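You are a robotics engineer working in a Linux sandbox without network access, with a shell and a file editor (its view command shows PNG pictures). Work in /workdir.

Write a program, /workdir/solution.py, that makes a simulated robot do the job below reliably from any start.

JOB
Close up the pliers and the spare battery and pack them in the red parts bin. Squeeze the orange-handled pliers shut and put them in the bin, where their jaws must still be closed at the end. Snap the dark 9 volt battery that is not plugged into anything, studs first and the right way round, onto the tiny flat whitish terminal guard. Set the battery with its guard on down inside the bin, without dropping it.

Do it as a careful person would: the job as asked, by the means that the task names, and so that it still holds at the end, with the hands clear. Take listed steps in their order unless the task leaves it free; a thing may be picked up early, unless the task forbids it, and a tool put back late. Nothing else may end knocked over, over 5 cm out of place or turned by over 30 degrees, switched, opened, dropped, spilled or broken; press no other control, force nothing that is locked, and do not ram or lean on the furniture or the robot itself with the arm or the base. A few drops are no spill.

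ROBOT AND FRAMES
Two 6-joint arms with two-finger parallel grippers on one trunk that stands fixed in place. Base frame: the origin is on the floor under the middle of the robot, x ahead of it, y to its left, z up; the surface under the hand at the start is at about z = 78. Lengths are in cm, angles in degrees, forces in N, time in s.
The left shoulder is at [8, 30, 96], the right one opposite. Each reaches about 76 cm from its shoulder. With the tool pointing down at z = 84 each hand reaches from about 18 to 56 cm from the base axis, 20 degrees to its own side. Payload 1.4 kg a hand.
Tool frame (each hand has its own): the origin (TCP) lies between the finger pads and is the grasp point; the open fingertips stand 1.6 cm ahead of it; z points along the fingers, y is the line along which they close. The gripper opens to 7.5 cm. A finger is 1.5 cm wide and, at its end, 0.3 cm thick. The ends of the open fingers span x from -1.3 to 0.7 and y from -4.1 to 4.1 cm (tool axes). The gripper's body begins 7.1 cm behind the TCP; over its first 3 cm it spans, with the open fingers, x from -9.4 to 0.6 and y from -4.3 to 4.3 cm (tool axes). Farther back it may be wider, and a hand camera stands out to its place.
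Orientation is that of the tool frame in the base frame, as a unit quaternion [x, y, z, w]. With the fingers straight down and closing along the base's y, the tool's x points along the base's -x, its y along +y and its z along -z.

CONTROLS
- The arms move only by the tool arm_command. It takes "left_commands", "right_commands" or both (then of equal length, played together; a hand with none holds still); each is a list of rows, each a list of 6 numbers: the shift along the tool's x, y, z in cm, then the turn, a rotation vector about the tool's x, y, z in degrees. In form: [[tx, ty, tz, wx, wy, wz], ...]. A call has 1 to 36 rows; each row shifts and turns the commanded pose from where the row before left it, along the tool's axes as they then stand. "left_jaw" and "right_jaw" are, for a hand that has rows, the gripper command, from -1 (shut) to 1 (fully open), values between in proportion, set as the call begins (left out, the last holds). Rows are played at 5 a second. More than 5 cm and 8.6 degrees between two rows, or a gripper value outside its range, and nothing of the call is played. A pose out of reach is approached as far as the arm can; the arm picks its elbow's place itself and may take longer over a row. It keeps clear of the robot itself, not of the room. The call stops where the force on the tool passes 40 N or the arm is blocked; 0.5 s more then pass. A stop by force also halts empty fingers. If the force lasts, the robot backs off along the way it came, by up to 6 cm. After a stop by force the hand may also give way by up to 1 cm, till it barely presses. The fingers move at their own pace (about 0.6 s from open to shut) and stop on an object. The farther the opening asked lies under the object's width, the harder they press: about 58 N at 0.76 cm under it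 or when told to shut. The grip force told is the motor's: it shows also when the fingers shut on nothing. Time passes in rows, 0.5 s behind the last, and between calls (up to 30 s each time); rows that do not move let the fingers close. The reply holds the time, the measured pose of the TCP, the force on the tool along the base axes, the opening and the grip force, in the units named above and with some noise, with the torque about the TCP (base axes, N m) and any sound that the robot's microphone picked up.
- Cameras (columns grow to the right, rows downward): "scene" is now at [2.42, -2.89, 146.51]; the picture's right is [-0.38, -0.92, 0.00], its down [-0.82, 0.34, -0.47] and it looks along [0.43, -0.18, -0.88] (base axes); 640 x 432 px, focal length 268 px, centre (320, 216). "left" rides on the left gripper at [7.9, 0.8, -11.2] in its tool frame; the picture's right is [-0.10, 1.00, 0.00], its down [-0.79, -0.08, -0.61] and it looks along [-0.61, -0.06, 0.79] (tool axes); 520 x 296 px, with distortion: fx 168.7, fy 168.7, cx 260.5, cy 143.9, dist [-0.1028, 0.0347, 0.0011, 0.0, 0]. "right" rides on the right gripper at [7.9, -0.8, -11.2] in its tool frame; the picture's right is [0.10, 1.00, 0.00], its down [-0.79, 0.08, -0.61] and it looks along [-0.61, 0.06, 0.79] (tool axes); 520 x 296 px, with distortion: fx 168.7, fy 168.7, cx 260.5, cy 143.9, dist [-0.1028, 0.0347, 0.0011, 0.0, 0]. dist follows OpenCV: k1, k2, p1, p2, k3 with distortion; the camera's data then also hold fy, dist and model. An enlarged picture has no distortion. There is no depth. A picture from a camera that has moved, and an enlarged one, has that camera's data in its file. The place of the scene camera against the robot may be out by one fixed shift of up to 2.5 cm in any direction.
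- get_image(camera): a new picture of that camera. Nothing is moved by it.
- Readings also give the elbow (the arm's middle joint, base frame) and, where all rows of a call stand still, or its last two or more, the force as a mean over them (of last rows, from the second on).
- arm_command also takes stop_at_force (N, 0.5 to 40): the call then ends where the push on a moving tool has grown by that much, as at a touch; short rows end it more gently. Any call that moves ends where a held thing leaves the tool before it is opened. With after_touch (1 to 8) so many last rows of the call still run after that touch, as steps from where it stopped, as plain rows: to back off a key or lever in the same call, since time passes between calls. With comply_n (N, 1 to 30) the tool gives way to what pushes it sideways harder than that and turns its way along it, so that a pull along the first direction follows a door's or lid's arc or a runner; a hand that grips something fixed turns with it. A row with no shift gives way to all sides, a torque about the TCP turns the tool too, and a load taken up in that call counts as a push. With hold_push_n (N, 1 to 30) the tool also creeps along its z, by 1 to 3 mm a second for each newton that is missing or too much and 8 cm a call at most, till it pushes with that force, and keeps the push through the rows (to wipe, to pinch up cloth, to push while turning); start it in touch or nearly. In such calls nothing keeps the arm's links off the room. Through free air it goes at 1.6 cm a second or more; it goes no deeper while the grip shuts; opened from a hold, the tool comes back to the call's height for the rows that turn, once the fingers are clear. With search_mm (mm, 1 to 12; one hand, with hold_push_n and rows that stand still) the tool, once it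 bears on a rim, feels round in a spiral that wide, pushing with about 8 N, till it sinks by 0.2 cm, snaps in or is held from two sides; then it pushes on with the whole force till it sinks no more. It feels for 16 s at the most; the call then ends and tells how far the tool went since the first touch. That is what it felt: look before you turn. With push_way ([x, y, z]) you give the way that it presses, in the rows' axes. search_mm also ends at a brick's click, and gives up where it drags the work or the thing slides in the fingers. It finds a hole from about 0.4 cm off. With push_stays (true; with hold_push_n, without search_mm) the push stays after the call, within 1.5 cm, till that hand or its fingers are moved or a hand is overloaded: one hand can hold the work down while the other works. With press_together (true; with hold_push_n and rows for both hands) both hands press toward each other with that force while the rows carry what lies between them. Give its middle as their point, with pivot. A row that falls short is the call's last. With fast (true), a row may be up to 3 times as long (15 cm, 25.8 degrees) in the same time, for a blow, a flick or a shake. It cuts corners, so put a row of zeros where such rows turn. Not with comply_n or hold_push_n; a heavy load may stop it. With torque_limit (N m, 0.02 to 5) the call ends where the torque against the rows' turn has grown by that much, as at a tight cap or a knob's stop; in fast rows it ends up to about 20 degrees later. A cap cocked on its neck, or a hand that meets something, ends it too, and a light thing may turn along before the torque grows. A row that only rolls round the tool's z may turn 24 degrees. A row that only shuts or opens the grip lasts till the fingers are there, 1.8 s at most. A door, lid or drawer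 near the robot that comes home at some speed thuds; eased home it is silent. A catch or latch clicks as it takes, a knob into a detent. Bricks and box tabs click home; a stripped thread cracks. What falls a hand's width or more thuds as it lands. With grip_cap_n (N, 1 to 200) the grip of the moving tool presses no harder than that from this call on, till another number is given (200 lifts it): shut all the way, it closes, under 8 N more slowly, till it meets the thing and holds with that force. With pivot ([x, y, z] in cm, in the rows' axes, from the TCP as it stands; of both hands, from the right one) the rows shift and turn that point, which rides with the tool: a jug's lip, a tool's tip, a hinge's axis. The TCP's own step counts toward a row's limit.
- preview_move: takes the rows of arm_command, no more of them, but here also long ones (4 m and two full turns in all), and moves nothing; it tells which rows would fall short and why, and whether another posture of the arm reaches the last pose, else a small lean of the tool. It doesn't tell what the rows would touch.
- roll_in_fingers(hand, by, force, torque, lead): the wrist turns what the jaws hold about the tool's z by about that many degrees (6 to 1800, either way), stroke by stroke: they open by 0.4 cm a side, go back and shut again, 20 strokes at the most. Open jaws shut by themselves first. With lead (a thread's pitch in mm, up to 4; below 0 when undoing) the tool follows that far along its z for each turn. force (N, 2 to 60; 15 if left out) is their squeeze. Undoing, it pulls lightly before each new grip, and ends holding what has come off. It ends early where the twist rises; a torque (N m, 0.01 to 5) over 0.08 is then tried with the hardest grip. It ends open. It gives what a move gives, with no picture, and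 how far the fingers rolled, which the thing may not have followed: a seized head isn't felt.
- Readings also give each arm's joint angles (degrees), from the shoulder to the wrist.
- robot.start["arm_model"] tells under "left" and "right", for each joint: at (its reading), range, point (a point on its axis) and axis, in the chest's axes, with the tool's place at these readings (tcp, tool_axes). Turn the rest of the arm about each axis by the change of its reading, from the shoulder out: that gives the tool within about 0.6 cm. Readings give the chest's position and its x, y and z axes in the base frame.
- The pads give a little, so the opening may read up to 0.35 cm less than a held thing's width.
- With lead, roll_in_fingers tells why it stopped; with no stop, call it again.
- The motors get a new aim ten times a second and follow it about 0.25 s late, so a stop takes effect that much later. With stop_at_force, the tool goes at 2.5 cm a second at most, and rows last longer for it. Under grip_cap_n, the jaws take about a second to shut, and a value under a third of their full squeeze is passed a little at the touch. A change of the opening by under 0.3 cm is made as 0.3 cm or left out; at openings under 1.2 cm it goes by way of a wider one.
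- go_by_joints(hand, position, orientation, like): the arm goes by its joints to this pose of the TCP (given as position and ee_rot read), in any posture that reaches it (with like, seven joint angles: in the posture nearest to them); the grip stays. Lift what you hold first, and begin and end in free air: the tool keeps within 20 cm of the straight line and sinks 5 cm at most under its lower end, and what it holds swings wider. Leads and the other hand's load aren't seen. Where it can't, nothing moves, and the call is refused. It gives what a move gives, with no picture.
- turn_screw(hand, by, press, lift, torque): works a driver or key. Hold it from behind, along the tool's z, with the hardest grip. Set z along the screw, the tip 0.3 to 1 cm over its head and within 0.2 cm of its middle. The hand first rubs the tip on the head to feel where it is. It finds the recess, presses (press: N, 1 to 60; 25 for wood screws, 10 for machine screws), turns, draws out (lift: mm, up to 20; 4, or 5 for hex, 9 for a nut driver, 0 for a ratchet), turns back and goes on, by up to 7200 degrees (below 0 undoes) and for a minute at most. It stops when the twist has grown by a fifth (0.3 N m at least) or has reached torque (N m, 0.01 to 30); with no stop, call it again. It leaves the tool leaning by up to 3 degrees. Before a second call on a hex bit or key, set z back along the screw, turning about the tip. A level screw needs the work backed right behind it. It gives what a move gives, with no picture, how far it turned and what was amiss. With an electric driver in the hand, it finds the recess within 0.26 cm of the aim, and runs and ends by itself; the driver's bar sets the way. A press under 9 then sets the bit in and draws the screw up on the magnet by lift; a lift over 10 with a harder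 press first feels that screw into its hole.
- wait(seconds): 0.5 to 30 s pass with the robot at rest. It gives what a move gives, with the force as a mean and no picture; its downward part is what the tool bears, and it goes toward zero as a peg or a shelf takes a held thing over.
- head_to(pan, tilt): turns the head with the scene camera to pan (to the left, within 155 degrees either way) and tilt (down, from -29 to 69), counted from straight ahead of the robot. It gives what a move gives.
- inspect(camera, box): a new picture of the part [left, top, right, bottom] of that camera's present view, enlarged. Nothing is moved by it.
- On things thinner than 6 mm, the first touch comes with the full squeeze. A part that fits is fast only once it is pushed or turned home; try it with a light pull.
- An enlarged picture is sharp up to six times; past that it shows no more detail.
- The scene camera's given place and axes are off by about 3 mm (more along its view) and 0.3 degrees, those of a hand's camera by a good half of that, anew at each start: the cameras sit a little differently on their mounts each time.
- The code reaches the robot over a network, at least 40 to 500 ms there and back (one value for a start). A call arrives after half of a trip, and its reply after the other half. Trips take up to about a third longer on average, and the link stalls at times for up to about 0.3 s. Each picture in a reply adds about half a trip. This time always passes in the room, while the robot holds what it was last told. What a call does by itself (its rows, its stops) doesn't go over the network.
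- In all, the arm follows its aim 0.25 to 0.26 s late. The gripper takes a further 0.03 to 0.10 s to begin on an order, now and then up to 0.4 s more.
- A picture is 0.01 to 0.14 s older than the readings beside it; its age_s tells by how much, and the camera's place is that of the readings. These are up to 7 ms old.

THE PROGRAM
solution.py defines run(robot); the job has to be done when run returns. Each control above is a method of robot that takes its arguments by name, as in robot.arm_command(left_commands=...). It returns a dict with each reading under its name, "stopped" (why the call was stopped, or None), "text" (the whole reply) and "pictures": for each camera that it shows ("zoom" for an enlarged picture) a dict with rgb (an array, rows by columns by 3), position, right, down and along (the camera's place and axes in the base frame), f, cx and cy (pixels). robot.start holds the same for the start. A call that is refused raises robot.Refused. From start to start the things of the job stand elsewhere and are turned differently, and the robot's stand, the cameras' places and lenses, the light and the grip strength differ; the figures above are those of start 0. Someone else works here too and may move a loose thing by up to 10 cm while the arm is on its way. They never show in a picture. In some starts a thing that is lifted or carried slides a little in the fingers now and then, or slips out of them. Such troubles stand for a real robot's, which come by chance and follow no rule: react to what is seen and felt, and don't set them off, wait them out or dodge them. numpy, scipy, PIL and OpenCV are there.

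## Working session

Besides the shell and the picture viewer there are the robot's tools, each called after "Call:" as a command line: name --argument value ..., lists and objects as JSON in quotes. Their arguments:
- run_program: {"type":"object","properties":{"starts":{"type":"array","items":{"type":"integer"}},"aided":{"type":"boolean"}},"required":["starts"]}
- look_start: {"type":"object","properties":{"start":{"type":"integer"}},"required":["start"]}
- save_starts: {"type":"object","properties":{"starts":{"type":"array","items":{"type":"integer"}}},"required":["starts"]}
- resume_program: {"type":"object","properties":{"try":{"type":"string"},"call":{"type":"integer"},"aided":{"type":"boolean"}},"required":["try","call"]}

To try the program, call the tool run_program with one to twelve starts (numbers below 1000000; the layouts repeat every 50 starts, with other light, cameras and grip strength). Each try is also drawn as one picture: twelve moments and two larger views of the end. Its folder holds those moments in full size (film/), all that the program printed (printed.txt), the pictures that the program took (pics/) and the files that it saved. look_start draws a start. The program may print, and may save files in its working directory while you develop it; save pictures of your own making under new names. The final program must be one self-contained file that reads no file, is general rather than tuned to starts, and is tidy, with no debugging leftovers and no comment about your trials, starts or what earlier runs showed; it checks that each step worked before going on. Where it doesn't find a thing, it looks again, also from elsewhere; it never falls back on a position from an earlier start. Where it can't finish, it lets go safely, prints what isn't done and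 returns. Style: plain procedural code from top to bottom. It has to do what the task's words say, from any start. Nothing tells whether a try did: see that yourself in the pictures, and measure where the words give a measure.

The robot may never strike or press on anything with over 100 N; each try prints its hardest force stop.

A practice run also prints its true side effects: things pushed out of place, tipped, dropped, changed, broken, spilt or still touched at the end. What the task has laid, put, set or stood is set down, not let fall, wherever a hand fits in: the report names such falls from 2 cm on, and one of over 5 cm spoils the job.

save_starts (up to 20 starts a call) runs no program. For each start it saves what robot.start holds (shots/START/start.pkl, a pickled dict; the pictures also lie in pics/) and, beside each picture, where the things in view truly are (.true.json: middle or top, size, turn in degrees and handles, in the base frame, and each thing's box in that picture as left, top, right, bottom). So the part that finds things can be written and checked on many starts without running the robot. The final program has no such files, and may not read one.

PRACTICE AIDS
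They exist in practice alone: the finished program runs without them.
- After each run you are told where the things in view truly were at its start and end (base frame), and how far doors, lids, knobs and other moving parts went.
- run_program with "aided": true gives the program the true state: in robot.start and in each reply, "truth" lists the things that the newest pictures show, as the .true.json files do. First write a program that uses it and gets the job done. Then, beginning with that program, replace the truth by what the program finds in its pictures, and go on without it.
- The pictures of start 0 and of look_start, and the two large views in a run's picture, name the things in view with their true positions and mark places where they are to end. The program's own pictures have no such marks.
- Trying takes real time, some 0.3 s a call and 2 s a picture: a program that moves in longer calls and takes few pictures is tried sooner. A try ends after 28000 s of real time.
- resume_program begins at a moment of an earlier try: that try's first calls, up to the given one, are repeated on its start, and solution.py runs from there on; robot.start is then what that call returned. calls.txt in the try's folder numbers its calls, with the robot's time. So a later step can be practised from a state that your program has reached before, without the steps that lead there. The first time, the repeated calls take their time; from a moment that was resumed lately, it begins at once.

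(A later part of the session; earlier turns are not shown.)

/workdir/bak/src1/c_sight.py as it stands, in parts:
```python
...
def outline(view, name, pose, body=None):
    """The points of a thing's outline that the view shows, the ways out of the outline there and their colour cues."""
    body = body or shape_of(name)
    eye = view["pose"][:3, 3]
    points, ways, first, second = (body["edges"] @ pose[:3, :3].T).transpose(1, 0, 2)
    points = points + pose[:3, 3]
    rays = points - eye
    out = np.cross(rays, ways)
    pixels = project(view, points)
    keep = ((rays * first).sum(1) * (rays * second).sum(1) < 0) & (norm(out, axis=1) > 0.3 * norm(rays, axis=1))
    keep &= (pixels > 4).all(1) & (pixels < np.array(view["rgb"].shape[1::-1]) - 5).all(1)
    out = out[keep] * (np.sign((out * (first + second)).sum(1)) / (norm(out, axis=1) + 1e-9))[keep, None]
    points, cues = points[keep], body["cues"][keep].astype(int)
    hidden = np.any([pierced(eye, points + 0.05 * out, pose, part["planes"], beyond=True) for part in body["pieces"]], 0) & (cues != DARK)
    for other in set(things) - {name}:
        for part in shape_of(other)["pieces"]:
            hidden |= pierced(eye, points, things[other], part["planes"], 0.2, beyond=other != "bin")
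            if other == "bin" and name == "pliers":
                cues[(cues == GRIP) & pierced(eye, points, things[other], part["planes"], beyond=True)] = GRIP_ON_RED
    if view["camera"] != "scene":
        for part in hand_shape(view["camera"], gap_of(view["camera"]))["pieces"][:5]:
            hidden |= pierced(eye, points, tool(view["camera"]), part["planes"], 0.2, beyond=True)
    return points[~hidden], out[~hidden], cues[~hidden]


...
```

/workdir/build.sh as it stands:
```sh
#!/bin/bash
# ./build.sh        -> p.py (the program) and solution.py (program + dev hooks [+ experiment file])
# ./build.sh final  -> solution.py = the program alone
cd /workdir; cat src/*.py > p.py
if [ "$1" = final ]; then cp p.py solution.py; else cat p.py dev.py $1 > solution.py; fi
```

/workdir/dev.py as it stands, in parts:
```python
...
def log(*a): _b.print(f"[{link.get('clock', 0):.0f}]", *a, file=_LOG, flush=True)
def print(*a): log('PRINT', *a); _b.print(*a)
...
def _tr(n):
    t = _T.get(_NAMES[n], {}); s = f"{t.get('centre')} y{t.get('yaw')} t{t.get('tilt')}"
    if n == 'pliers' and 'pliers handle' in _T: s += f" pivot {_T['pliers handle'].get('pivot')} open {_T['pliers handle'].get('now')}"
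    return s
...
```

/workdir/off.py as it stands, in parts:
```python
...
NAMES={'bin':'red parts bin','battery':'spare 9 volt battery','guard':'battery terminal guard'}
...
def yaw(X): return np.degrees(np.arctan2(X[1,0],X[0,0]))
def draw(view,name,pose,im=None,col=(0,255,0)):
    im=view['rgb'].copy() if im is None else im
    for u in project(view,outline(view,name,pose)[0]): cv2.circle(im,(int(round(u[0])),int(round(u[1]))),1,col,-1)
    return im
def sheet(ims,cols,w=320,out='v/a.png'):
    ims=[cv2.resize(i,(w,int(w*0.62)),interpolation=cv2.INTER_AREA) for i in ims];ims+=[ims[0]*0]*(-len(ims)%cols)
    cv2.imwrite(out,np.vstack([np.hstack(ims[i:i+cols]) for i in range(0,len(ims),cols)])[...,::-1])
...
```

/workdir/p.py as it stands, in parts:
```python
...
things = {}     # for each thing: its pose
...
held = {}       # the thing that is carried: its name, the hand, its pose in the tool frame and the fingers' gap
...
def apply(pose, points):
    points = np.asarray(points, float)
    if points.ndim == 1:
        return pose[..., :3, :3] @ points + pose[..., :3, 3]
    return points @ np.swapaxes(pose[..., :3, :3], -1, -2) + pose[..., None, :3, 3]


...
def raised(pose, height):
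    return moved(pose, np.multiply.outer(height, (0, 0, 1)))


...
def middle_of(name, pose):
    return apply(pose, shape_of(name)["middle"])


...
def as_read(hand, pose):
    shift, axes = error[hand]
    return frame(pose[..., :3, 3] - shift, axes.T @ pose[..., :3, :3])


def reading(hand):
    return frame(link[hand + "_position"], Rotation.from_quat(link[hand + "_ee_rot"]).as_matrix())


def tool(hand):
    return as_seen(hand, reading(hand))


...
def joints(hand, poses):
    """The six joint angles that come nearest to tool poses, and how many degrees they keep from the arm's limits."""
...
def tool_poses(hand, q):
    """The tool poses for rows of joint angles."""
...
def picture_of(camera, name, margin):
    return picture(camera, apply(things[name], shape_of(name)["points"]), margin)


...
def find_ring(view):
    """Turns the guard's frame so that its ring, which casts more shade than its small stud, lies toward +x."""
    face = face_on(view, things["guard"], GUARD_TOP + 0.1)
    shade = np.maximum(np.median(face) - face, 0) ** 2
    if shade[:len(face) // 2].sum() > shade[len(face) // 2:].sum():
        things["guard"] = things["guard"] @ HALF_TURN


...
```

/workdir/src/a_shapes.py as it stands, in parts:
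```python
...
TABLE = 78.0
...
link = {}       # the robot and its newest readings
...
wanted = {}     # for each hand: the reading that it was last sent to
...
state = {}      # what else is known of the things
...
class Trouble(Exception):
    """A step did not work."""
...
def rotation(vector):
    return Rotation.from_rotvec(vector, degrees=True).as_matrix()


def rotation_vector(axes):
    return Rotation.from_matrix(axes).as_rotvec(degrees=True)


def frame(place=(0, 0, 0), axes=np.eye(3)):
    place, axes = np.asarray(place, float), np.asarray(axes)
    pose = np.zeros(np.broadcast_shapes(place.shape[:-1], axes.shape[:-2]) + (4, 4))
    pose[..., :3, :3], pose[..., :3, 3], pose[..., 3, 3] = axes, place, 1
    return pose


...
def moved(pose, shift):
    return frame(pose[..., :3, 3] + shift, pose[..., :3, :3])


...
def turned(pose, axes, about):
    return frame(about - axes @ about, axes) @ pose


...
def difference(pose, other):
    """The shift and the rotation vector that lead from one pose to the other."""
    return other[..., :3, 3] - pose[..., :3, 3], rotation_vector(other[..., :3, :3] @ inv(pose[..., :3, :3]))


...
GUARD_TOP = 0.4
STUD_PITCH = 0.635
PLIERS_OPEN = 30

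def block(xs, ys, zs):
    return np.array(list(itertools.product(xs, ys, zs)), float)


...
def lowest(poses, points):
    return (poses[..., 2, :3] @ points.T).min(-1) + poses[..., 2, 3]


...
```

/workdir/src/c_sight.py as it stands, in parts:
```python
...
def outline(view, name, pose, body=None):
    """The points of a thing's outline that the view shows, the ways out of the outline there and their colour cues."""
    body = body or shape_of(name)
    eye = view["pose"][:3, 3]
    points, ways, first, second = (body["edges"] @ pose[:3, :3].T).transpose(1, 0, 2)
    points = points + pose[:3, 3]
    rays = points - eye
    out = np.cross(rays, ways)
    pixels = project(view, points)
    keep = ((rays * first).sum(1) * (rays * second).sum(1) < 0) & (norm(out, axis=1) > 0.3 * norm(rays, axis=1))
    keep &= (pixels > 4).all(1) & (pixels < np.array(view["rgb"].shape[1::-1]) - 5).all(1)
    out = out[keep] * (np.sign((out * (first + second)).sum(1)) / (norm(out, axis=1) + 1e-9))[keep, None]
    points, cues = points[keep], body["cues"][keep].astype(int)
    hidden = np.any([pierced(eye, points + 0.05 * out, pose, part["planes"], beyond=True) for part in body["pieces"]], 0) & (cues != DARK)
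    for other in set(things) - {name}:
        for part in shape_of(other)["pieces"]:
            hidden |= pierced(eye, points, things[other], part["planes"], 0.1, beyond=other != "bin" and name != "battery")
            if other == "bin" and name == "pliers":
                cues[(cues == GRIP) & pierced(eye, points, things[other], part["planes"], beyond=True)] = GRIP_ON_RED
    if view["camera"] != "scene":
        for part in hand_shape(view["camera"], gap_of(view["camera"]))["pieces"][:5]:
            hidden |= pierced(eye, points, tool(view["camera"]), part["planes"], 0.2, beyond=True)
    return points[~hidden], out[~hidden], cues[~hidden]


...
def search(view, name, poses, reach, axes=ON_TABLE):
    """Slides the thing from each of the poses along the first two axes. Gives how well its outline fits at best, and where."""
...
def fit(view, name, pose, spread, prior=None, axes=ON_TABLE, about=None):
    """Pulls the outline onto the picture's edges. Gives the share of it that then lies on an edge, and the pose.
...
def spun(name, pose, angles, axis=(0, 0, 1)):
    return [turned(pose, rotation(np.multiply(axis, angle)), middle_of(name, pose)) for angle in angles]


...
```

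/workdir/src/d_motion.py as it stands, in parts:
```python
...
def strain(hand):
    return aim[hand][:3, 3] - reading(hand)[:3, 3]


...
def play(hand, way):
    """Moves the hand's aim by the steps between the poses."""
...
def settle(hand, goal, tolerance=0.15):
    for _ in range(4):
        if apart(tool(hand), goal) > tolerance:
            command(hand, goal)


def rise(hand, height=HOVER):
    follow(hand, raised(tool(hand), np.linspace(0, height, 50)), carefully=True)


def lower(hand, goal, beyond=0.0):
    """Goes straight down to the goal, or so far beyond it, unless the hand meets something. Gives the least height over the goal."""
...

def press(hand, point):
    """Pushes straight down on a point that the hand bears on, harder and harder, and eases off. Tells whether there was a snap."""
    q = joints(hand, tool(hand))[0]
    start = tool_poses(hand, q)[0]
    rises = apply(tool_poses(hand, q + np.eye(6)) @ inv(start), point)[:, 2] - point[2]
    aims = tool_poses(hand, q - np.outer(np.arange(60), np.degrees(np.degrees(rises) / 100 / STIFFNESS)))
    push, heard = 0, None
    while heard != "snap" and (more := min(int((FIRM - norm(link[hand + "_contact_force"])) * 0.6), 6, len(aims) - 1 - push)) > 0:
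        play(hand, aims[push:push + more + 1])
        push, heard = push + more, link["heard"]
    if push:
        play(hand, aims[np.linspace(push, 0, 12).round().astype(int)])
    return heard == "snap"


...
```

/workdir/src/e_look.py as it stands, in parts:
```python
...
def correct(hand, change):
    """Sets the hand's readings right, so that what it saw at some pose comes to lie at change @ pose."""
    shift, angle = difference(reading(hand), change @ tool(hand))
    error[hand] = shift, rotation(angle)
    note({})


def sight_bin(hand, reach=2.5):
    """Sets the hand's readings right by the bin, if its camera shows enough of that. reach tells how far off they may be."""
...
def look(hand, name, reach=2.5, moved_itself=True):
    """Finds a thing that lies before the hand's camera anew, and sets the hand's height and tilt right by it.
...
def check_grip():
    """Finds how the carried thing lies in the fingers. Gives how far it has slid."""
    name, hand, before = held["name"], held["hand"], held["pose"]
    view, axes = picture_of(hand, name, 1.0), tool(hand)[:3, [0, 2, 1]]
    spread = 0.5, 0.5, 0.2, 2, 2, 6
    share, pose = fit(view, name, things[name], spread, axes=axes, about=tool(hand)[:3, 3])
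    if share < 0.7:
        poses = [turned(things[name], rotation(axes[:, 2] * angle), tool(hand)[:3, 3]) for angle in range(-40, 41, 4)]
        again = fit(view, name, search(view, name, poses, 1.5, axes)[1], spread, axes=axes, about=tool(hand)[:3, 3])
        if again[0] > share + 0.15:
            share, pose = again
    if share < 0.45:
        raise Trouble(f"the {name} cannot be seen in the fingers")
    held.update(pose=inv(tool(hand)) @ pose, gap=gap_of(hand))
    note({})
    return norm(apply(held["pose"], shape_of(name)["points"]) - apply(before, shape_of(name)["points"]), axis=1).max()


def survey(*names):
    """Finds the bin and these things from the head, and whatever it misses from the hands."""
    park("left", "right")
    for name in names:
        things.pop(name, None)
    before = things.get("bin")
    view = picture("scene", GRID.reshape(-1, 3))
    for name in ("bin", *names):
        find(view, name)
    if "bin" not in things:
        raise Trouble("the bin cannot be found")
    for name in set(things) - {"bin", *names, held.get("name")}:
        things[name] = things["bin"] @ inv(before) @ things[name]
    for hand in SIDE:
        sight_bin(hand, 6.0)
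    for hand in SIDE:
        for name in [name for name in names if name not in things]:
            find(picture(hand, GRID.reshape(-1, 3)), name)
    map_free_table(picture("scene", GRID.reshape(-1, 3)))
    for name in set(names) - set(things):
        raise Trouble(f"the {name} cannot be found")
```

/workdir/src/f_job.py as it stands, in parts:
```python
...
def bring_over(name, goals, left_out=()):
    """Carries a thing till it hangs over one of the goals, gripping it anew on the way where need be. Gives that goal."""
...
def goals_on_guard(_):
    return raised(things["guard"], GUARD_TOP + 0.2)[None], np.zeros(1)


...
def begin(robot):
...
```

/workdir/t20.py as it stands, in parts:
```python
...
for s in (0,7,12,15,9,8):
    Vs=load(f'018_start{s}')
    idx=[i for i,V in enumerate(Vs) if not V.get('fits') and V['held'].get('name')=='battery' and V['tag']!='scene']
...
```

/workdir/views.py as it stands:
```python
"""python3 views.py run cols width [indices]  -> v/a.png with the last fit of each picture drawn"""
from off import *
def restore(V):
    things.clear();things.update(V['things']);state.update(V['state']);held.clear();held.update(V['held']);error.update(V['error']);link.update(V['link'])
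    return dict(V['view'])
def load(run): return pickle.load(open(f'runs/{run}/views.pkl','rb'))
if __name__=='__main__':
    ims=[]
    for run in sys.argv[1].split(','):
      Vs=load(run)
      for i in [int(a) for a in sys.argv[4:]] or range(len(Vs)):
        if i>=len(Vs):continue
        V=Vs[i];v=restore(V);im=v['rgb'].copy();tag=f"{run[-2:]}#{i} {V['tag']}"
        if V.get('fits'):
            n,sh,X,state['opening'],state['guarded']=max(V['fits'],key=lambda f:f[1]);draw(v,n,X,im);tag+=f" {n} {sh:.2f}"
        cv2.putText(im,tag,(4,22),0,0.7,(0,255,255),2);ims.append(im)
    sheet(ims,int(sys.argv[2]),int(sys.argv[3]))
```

View /workdir/v/a.png

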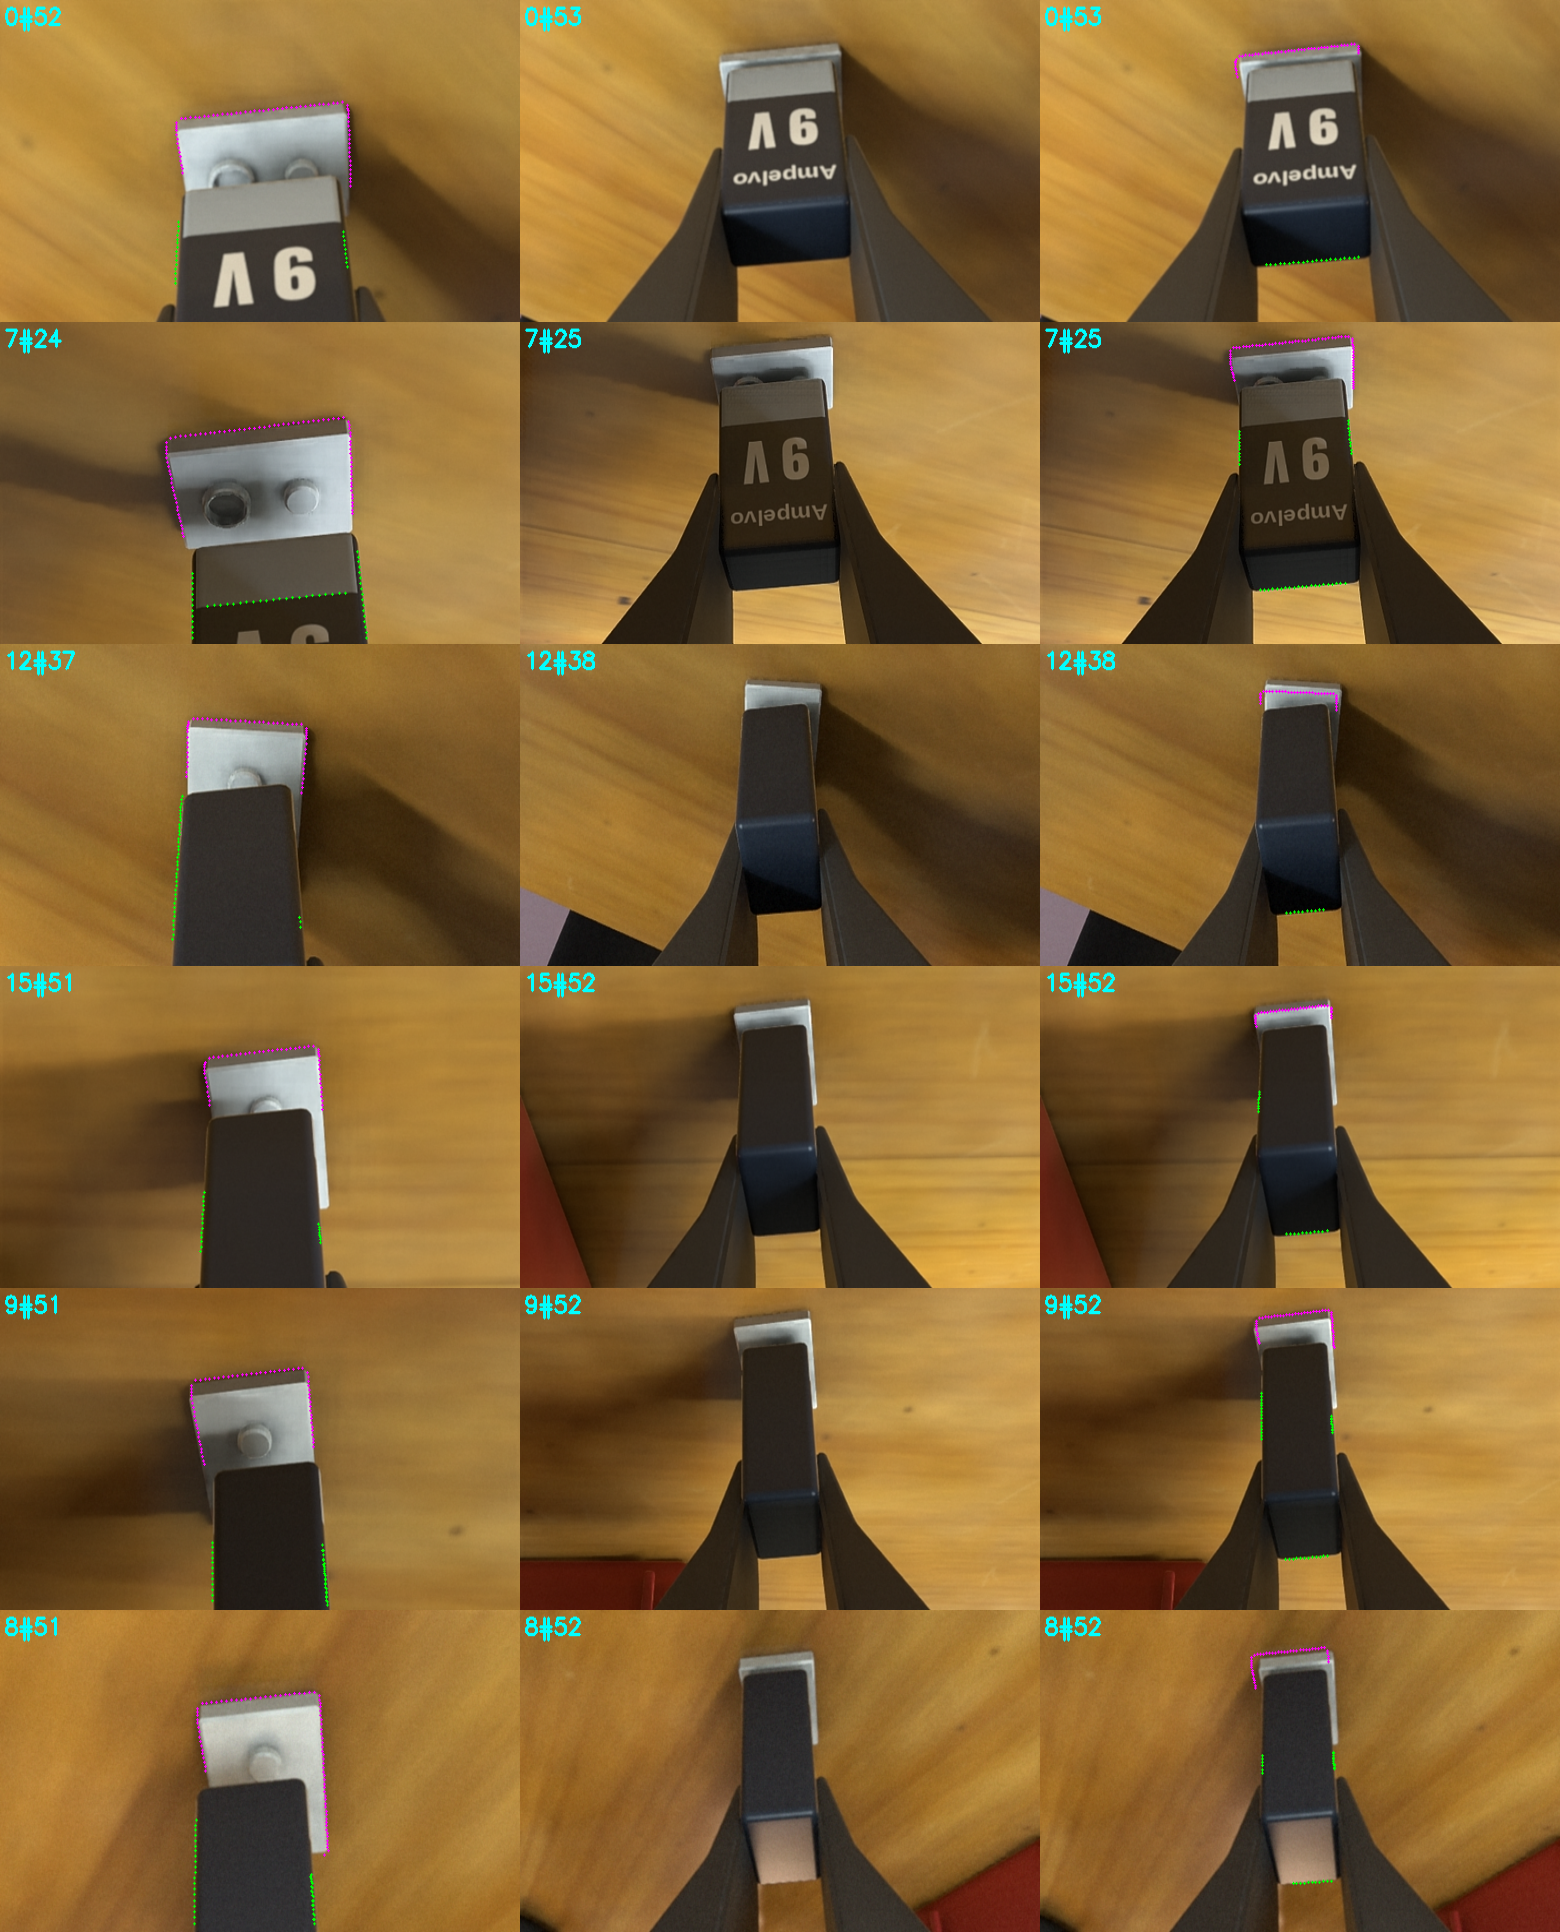

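```bash
cd /workdir; python3 - <<'E'
def sub(f,a,b):
    s=open(f).read();assert s.count(a)==1,(f,a,s.count(a));open(f,'w').write(s.replace(a,b))
sub('src/c_sight.py','''0.2, beyond=other != "bin")''','''0.1, beyond=other != "bin" and name != "battery")''')
E
./build.sh; cat > t21.py <<'E'
from views import *
np.set_printoptions(precision=2)
ims=[]
for s in (0,7,12,15,9,8):
    Vs=load(f'018_start{s}')
    idx=[i for i,V in enumerate(Vs) if not V.get('fits') and V['held'].get('name')=='battery' and V['tag']!='scene']
    for i in idx[0::3]:
        v=restore(Vs[i]);h=held['hand'];T=Vs[i]['T']
        b0=things['battery']
        sb,b=fit(v,'battery',b0,(0.15,0.15,0.1,1,1,1.5),axes=tool(h)[:3,[0,2,1]],about=tool(h)[:3,3])
        things['battery']=b
        foot=min(apply(b,[(x,y,0) for x in (-0.7,0.7) for y in (-0.2,0.2)])[:,2])
        g0=raised(things['guard'],foot-0.6-78)
        g=search(v,'guard',spun('guard',g0,(-10,-5,0,5,10)),0.6)[1]
        sg,g=fit(v,'guard',g,(1,1,0.01,0.1,0.1,10))
        tb,tg=T[NAMES['battery']],T[NAMES['guard']]
        ray=b[:3,3]-v['pose'][:3,3];u=ray[:2]/norm(ray[:2]);U=np.array([u,[-u[1],u[0]]])
        seen=(middle_of('battery',b)-g[:3,3])[:2];true=np.subtract(tb['centre'],tg['centre'])[:2]
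        print(s,i,f"{sb:.2f} {sg:.2f} ray {np.degrees(np.arctan2(norm(ray[:2]),-ray[2])):.0f} bmoved {b[:3,3]-b0[:3,3]} foot off {U@(b[:2,3]-g[:2,3])} centre err {U@(seen-true)} tilt {np.degrees(np.arccos(b[2,2])):.1f}/{tb['tilt']} yaw {yaw(inv(g)@b):.1f}/{tb['yaw']-tg['yaw']}")
    im=v['rgb'].copy();draw(v,'battery',b,im);draw(v,'guard',g,im,(255,0,255));ims.append(im)
sheet(ims,3,520)
E
python3 t21.py; for s in 0 7 12 15 9 8; do grep -h "check_grip\|choose" runs/018_start$s/log.txt | sed 's/  */ /g' | cut -c1-170 | head -5; done
```

```text
0 18 0.70 0.93 ray 35 bmoved [-0.01 -0.02  0.01] foot off [-0.26 -0.43] centre err [-0.04  0.06] tilt 0.3/1 yaw 0.1/1.0
0 25 0.71 0.92 ray 35 bmoved [ 0.04 -0.01  0.02] foot off [-0.18 -0.35] centre err [0.03 0.01] tilt 0.2/1 yaw 0.2/1.0
0 32 0.70 1.00 ray 35 bmoved [-0.01 -0.01 -0.04] foot off [-0.09 -0.25] centre err [0.04 0.04] tilt 0.1/1 yaw -0.1/0.0
0 39 0.74 0.74 ray 35 bmoved [-0.   -0.03 -0.01] foot off [-0.2  -0.01] centre err [0.02 0.06] tilt 0.3/1 yaw -0.3/0.0
0 46 0.68 0.97 ray 35 bmoved [-0.02 -0.02 -0.  ] foot off [-0.25 -0.11] centre err [0.04 0.04] tilt 0.1/1 yaw -0.1/1.0
0 53 0.68 0.90 ray 36 bmoved [-0.01 -0.03 -0.  ] foot off [-0.28  0.01] centre err [0.08 0.09] tilt 0.1/1 yaw -0.2/1.0
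7 18 0.81 0.95 ray 44 bmoved [ 0.04 -0.04  0.05] foot off [ 0.39 -0.05] centre err [ 0.06 -0.01] tilt 0.3/0 yaw -0.6/0.0
7 25 0.79 0.99 ray 46 bmoved [-0.02  0.    0.02] foot off [ 0.26 -0.05] centre err [ 0.03 -0.05] tilt 0.2/1 yaw -0.3/1.0
12 17 1.00 0.95 ray 30 bmoved [ 0.14  0.1  -0.02] foot off [-0.17  0.12] centre err [-0.06 -0.11] tilt 1.9/4 yaw 19.2/18.0
12 24 1.00 0.82 ray 31 bmoved [ 0.06  0.03 -0.01] foot off [-0.18  0.04] centre err [-0.06 -0.02] tilt 1.3/4 yaw 14.8/14.0
12 31 1.00 0.90 ray 30 bmoved [ 0.06  0.06 -0.02] foot off [-0.26 -0.23] centre err [-0.06 -0.2 ] tilt 1.5/4 yaw 10.6/10.0
12 38 0.98 0.68 ray 30 bmoved [0.05 0.04 0.02] foot off [-0.01 -0.  ] centre err [-0.1  -0.05] tilt 1.3/4 yaw 9.2/8.0
15 17 0.75 1.00 ray 22 bmoved [-0.06  0.01  0.08] foot off [-0.13 -0.04] centre err [-0.01 -0.04] tilt 13.1/12 yaw 0.6/1.0
15 24 0.79 0.93 ray 25 bmoved [-0.08  0.04  0.08] foot off [-0.25 -0.01] centre err [ 0.05 -0.05] tilt 9.9/9 yaw -0.1/0.0
15 31 0.75 0.96 ray 28 bmoved [-0.09 -0.03  0.02] foot off [-0.24 -0.13] centre err [0.05 0.04] tilt 7.4/6 yaw -0.3/-1.0
15 38 0.73 0.99 ray 29 bmoved [-0.07 -0.04  0.03] foot off [-0.29 -0.13] centre err [0.03 0.02] tilt 5.7/5 yaw -0.3/-1.0
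15 45 0.77 1.00 ray 31 bmoved [-0.11 -0.1  -0.01] foot off [-0.29 -0.12] centre err [-0.04  0.03] tilt 3.8/3 yaw 0.0/-1.0
15 52 0.99 0.91 ray 34 bmoved [-0.02 -0.01  0.03] foot off [-0.06 -0.01] centre err [ 0.06 -0.09] tilt 0.7/0 yaw -0.1/0.0
9 17 1.00 0.89 ray 44 bmoved [-0.1  -0.07  0.03] foot off [0.08 0.07] centre err [-0.04  0.  ] tilt 11.9/12 yaw -15.0/-15.0
9 24 1.00 0.90 ray 43 bmoved [-0.06 -0.05  0.06] foot off [-0.    0.03] centre err [-0.02  0.  ] tilt 8.6/10 yaw 1.7/1.0
9 31 1.00 0.88 ray 42 bmoved [-0.12 -0.06  0.05] foot off [-0.1  -0.07] centre err [ 0.02 -0.05] tilt 6.6/8 yaw -0.6/-1.0
9 38 0.99 0.63 ray 43 bmoved [-0.03 -0.   -0.  ] foot off [0.34 0.26] centre err [0.03 0.04] tilt 5.1/6 yaw 5.0/5.0
9 45 1.00 0.72 ray 42 bmoved [-0.08 -0.04  0.07] foot off [-0.15  0.1 ] centre err [ 0.07 -0.03] tilt 2.4/4 yaw -0.2/-1.0
9 52 1.00 0.97 ray 44 bmoved [-0.05  0.03 -0.  ] foot off [0.03 0.  ] centre err [-0.06  0.01] tilt 0.2/2 yaw -0.6/-1.0
8 17 0.91 0.88 ray 43 bmoved [-0.    0.05 -0.14] foot off [-0.5   0.06] centre err [0.08 0.04] tilt 0.3/2 yaw -0.2/1.0
8 24 0.87 0.91 ray 42 bmoved [-0.01  0.05 -0.13] foot off [-0.48 -0.19] centre err [0.05 0.07] tilt 0.2/2 yaw -0.1/0.0
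8 31 0.90 0.87 ray 43 bmoved [-0.02 -0.03 -0.11] foot off [-0.24  0.18] centre err [0.14 0.06] tilt 0.5/2 yaw 0.8/1.0
8 38 0.91 0.90 ray 44 bmoved [ 0.03  0.03 -0.09] foot off [-0.34 -0.04] centre err [0.15 0.01] tilt 0.2/3 yaw 0.2/1.0
8 45 0.88 0.91 ray 44 bmoved [ 0.02 -0.04 -0.13] foot off [-0.47  0.13] centre err [0.04 0.05] tilt 0.5/3 yaw 0.1/1.0
8 52 0.89 0.93 ray 44 bmoved [-0.02  0.01  0.01] foot off [-0.38 -0.08] centre err [ 0.12 -0.02] tilt 0.2/3 yaw -0.3/0.0
[10] choose -> battery left width 2.6 grip z [ 0. 0.17 -0.98] goal [34.07 16.05 78.6 ] y137.2 t0.0 final True
[45] check_grip -> slid 0.11 gap 2.53 in tool [0.51 0.05 4.47] now [47.41 20.89 81.91] y-89.7 t0.5 TRUE [48.0, 20.1, 84.2] y-90.0 t0
[45] choose -> battery left width 2.53 grip z [-0.01 0.18 -0.98] goal [34.07 16.05 78.6 ] y137.2 t0.0 final True
[54] check_grip -> slid 0.10 gap 2.53 in tool [ 0.49 -0.01 4.52] now [34. 16.21 82.73] y137.2 t0.4 TRUE [35.3, 15.4, 85.2] y137.0 t2
[58] check_grip -> slid 0.07 gap 2.53 in tool [0.47 0.02 4.48] now [34.09 16.17 80.51] y137.5 t0.9 TRUE [34.7, 15.7, 83.3] y138.0 t2
[9] choose -> battery left width 2.6 grip z [ 0. 0.34 -0.94] goal [42.31 9.86 78.6 ] y-62.7 t0.0 final True
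[42] check_grip -> slid 0.08 gap 2.53 in tool [ 1.27 -0.01 4.3 ] now [51.81 19.51 81.99] y-90.3 t1.1 TRUE [53.0, 20.1, 84.2] y-90.0 t1
[42] choose -> battery left width 2.53 grip z [-0.02 0.35 -0.94] goal [42.31 9.86 78.6 ] y-62.7 t0.0 final True
[45] check_grip -> slid 0.06 gap 2.53 in tool [1.25 0.02 4.34] now [42.3 10.01 82.69] y-62.6 t0.1 TRUE [43.6, 10.8, 85.0] y-63.0 t1
[49] check_grip -> slid 0.07 gap 2.53 in tool [1.25 0.09 4.35] now [42.56 10.03 80.66] y-62.3 t0.3 TRUE [44.1, 10.7, 83.1] y-62.0 t0
[9] choose -> battery left width 1.7 grip z [ 0.17 0. -0.98] goal [37.57 4.59 78.6 ] y-139.6 t0.0 final True
[44] check_grip -> slid 0.49 gap 1.63 in tool [0.82 0.04 4.32] now [54.15 19.39 82.36] y-90.4 t2.1 TRUE [53.1, 19.9, 84.3] y-90.0 t0
[44] choose -> battery left width 1.63 grip z [ 0.14 0. -0.99] goal [37.57 4.59 78.6 ] y-139.6 t0.0 final True
[48] check_grip -> slid 0.19 gap 1.63 in tool [0.9 0.09 4.23] now [37.74 4.6 82.75] y-139.3 t0.7 TRUE [37.5, 5.8, 84.6] y-139.0 t4
[54] check_grip -> slid 0.21 gap 1.63 in tool [0.73 0.01 4.3 ] now [37.33 4.96 80.52] y-119.9 t1.5 TRUE [36.7, 5.1, 83.1] y-120.0 t3
[9] choose -> battery left width 1.7 grip z [ 0.17 0. -0.98] goal [42.91 10.67 78.6 ] y8.9 t0.0 final True
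[41] check_grip -> slid 0.17 gap 1.63 in tool [ 0.5 -0.06 4.7 ] now [46.48 18.63 82.01] y-89.1 t0.8 TRUE [47.8, 20.0, 84.3] y-89.0 t1
[41] choose -> battery left width 1.63 grip z [ 0.18 -0. -0.98] goal [42.91 10.67 78.6 ] y8.9 t0.0 final True
[48] check_grip -> slid 0.17 gap 1.63 in tool [0.56 0.01 4.69] now [42.85 10.82 82.67] y9.1 t1.1 TRUE [43.9, 11.8, 84.9] y9.0 t2
[52] check_grip -> slid 0.10 gap 1.63 in tool [0.47 0.03 4.71] now [42.87 10.83 80.65] y8.9 t11.6 TRUE [44.7, 12.1, 83.5] y9.0 t11
[9] choose -> battery left width 1.7 grip z [ 0.34 0. -0.94] goal [38.8 5.97 78.6 ] y-5.4 t0.0 final True
[45] check_grip -> slid 0.34 gap 1.62 in tool [1.02 0.06 4.52] now [54.01 18.7 82.32] y-89.5 t2.2 TRUE [53.0, 20.0, 84.7] y-89.0 t1
[45] choose -> battery left width 1.62 grip z [ 0.37 -0.01 -0.93] goal [38.8 5.97 78.6 ] y-5.4 t0.0 final True
[51] check_grip -> slid 0.07 gap 1.62 in tool [1.06 0.07 4.46] now [38.71 5.9 82.63] y-5.4 t0.1 TRUE [37.2, 6.9, 85.1] y-5.0 t1
[56] check_grip -> slid 0.13 gap 1.62 in tool [0.96 0.08 4.53] now [39.16 6.04 81.09] y-5.4 t11.9 TRUE [38.0, 6.5, 83.2] y-6.0 t12
[9] choose -> battery left width 1.7 grip z [ 0.34 0. -0.94] goal [37.19 7.8 78.6 ] y-51.8 t0.0 final True
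[44] check_grip -> slid 0.25 gap 1.65 in tool [ 1.4 -0.09 4.27] now [53.8 21.67 82.36] y-89.8 t1.2 TRUE [53.1, 20.0, 84.6] y-89.0 t2
[44] choose -> battery left width 1.65 grip z [ 0.35 -0. -0.94] goal [37.19 7.8 78.6 ] y-51.8 t0.0 final True
[50] check_grip -> slid 0.30 gap 1.62 in tool [ 1.32 -0.03 4.52] now [37.34 7.55 82.36] y-51.3 t2.0 TRUE [36.9, 6.6, 84.8] y-51.0 t4
[55] check_grip -> slid 0.21 gap 1.62 in tool [ 1.32 -0.05 4.34] now [36.75 8.28 80.57] y-52.5 t1.4 TRUE [36.2, 6.6, 83.3] y-53.0 t1
```

```bash
cd /workdir; python3 - <<'E'
def sub(f,a,b):
    s=open(f).read();assert s.count(a)==1,(f,a,s.count(a));open(f,'w').write(s.replace(a,b))
sub('src/d_motion.py','''def press(hand, point):''','''def hop(hand, change):
    """Lifts the hand off and sets it down as lightly as before, changed by so much.

    Every joint comes in from the same side each time, so that its friction and play stay the same.
    """
    here = tool(hand)
    there = change @ here
    aside = tool_poses(hand, joints(hand, raised(there, 2.6))[0] + (0.6, 0, 0, 0, 2, 2))
    aside = raised(there, 2.6) @ inv(tool_poses(hand, joints(hand, raised(there, 2.6))[0])) @ aside
    way = [*raised(here, np.array([0, 0.6, 1.4, 2.2, 2.6])), *aside, *aside, *raised(there, np.array([2.6, 2.6, 2, 1.5, 1.1, 0.8, 0.5, 0.25, 0, 0]))]
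    play(hand, as_read(hand, np.array(way)))
    wanted[hand] = reading(hand)


def press(hand, point):''')
sub('src/e_look.py','''def survey(*names):''','''def misfit():
    """The shift and turn that would bring the carried battery, which bears on the guard, square over it."""
    hand = held["hand"]
    view = picture_of(hand, "battery", 1.0)
    pose = fit(view, "battery", things["battery"], (0.15, 0.15, 0.1, 0.7, 0.7, 0.7), axes=tool(hand)[:3, [0, 2, 1]])[1]
    held["pose"] = inv(tool(hand)) @ pose
    correct(hand, frame((0, 0, TABLE + STUDS_MEET - lowest(pose, block((-0.7, 0.7), (-0.2, 0.2), (0,))))))
    view["pose"] = raised(view["pose"], things["battery"][2, 3] - pose[2, 3])
    pose = search(view, "guard", spun("guard", things["guard"], (-10, -5, 0, 5, 10)), 0.8)[1]
    share, things["guard"] = fit(view, "guard", pose, (1, 1, 0.01, 0.1, 0.1, 10))
    if share < 0.5:
        raise Trouble("the guard cannot be seen under the battery")
    angle = difference(things["battery"], things["guard"])[1] * (0, 0, 1)
    return moved(turned(np.eye(4), rotation(angle), things["battery"][:3, 3]), (things["guard"][:3, 3] - things["battery"][:3, 3]) * (1, 1, 0))


def survey(*names):''')
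sub('src/a_shapes.py','''STUD_PITCH = 0.635
''','''STUDS_MEET = 0.6        # the battery's height over the table when its studs bear on the guard's
''')
sub('src/f_job.py','GUARD_TOP + 0.2)','STUDS_MEET)')
sub('src/e_look.py','''    spread = 0.5, 0.5, 0.2, 2, 2, 6
    share, pose = fit(view, name, things[name], spread, axes=axes, about=tool(hand)[:3, 3])
''','''    spread = 0.5, 0.5, 0.2, 2, 2, 6
    share, pose = fit(view, name, things[name], (0.3, 0.3, 0.2, 1, 1, 1), axes=axes, about=tool(hand)[:3, 3])
''')
E
grep -n STUD_PITCH src/*.py; cat > x5.py <<'E'
def experiment(robot):
    begin(robot)
    survey('pliers','battery','guard')
    state['studs seen']=True
    for _ in range(3):
        try:
            bring_over("battery", goals_on_guard, ("guard",));hand=held['hand']
            find_ring(look(hand, "guard", moved_itself=sight_bin(hand)));break
        except Trouble as t:
            log('Trouble',t);survey(*({'battery','guard'}-{held.get('name')}))
    goal=lambda:goals_on_guard("battery")[0][0] @ inv(held["pose"])
    settle(hand, raised(goal(), 2.0),0.1)
    look(hand, "guard", 0.7)
    lower(hand,goal(),beyond=1.0)
    for k in range(9):
        change=misfit();foot=things['battery'][:3,3]
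        log('TOUCH',k,'off',apply(change,foot)-foot,rotation_vector(change[:3,:3])[2].round(1),'read',reading(hand)[:3,3],'strain',strain(hand),'F',link[hand+'_contact_force'],'TRUE',_tr('battery'),_tr('guard'))
        if k>=5 and norm(apply(change,foot)-foot)<0.07:
            snapped=press(hand,foot);log('PRESSED',snapped)
            if snapped:break
            change=misfit()
        hop(hand,change)
    rise(hand,4);picture_of(hand,'battery',2.5)
    log('RISEN','TRUE',_tr('battery'),_tr('guard'))
E
./build.sh x5.py
```

```text
(no output)
```

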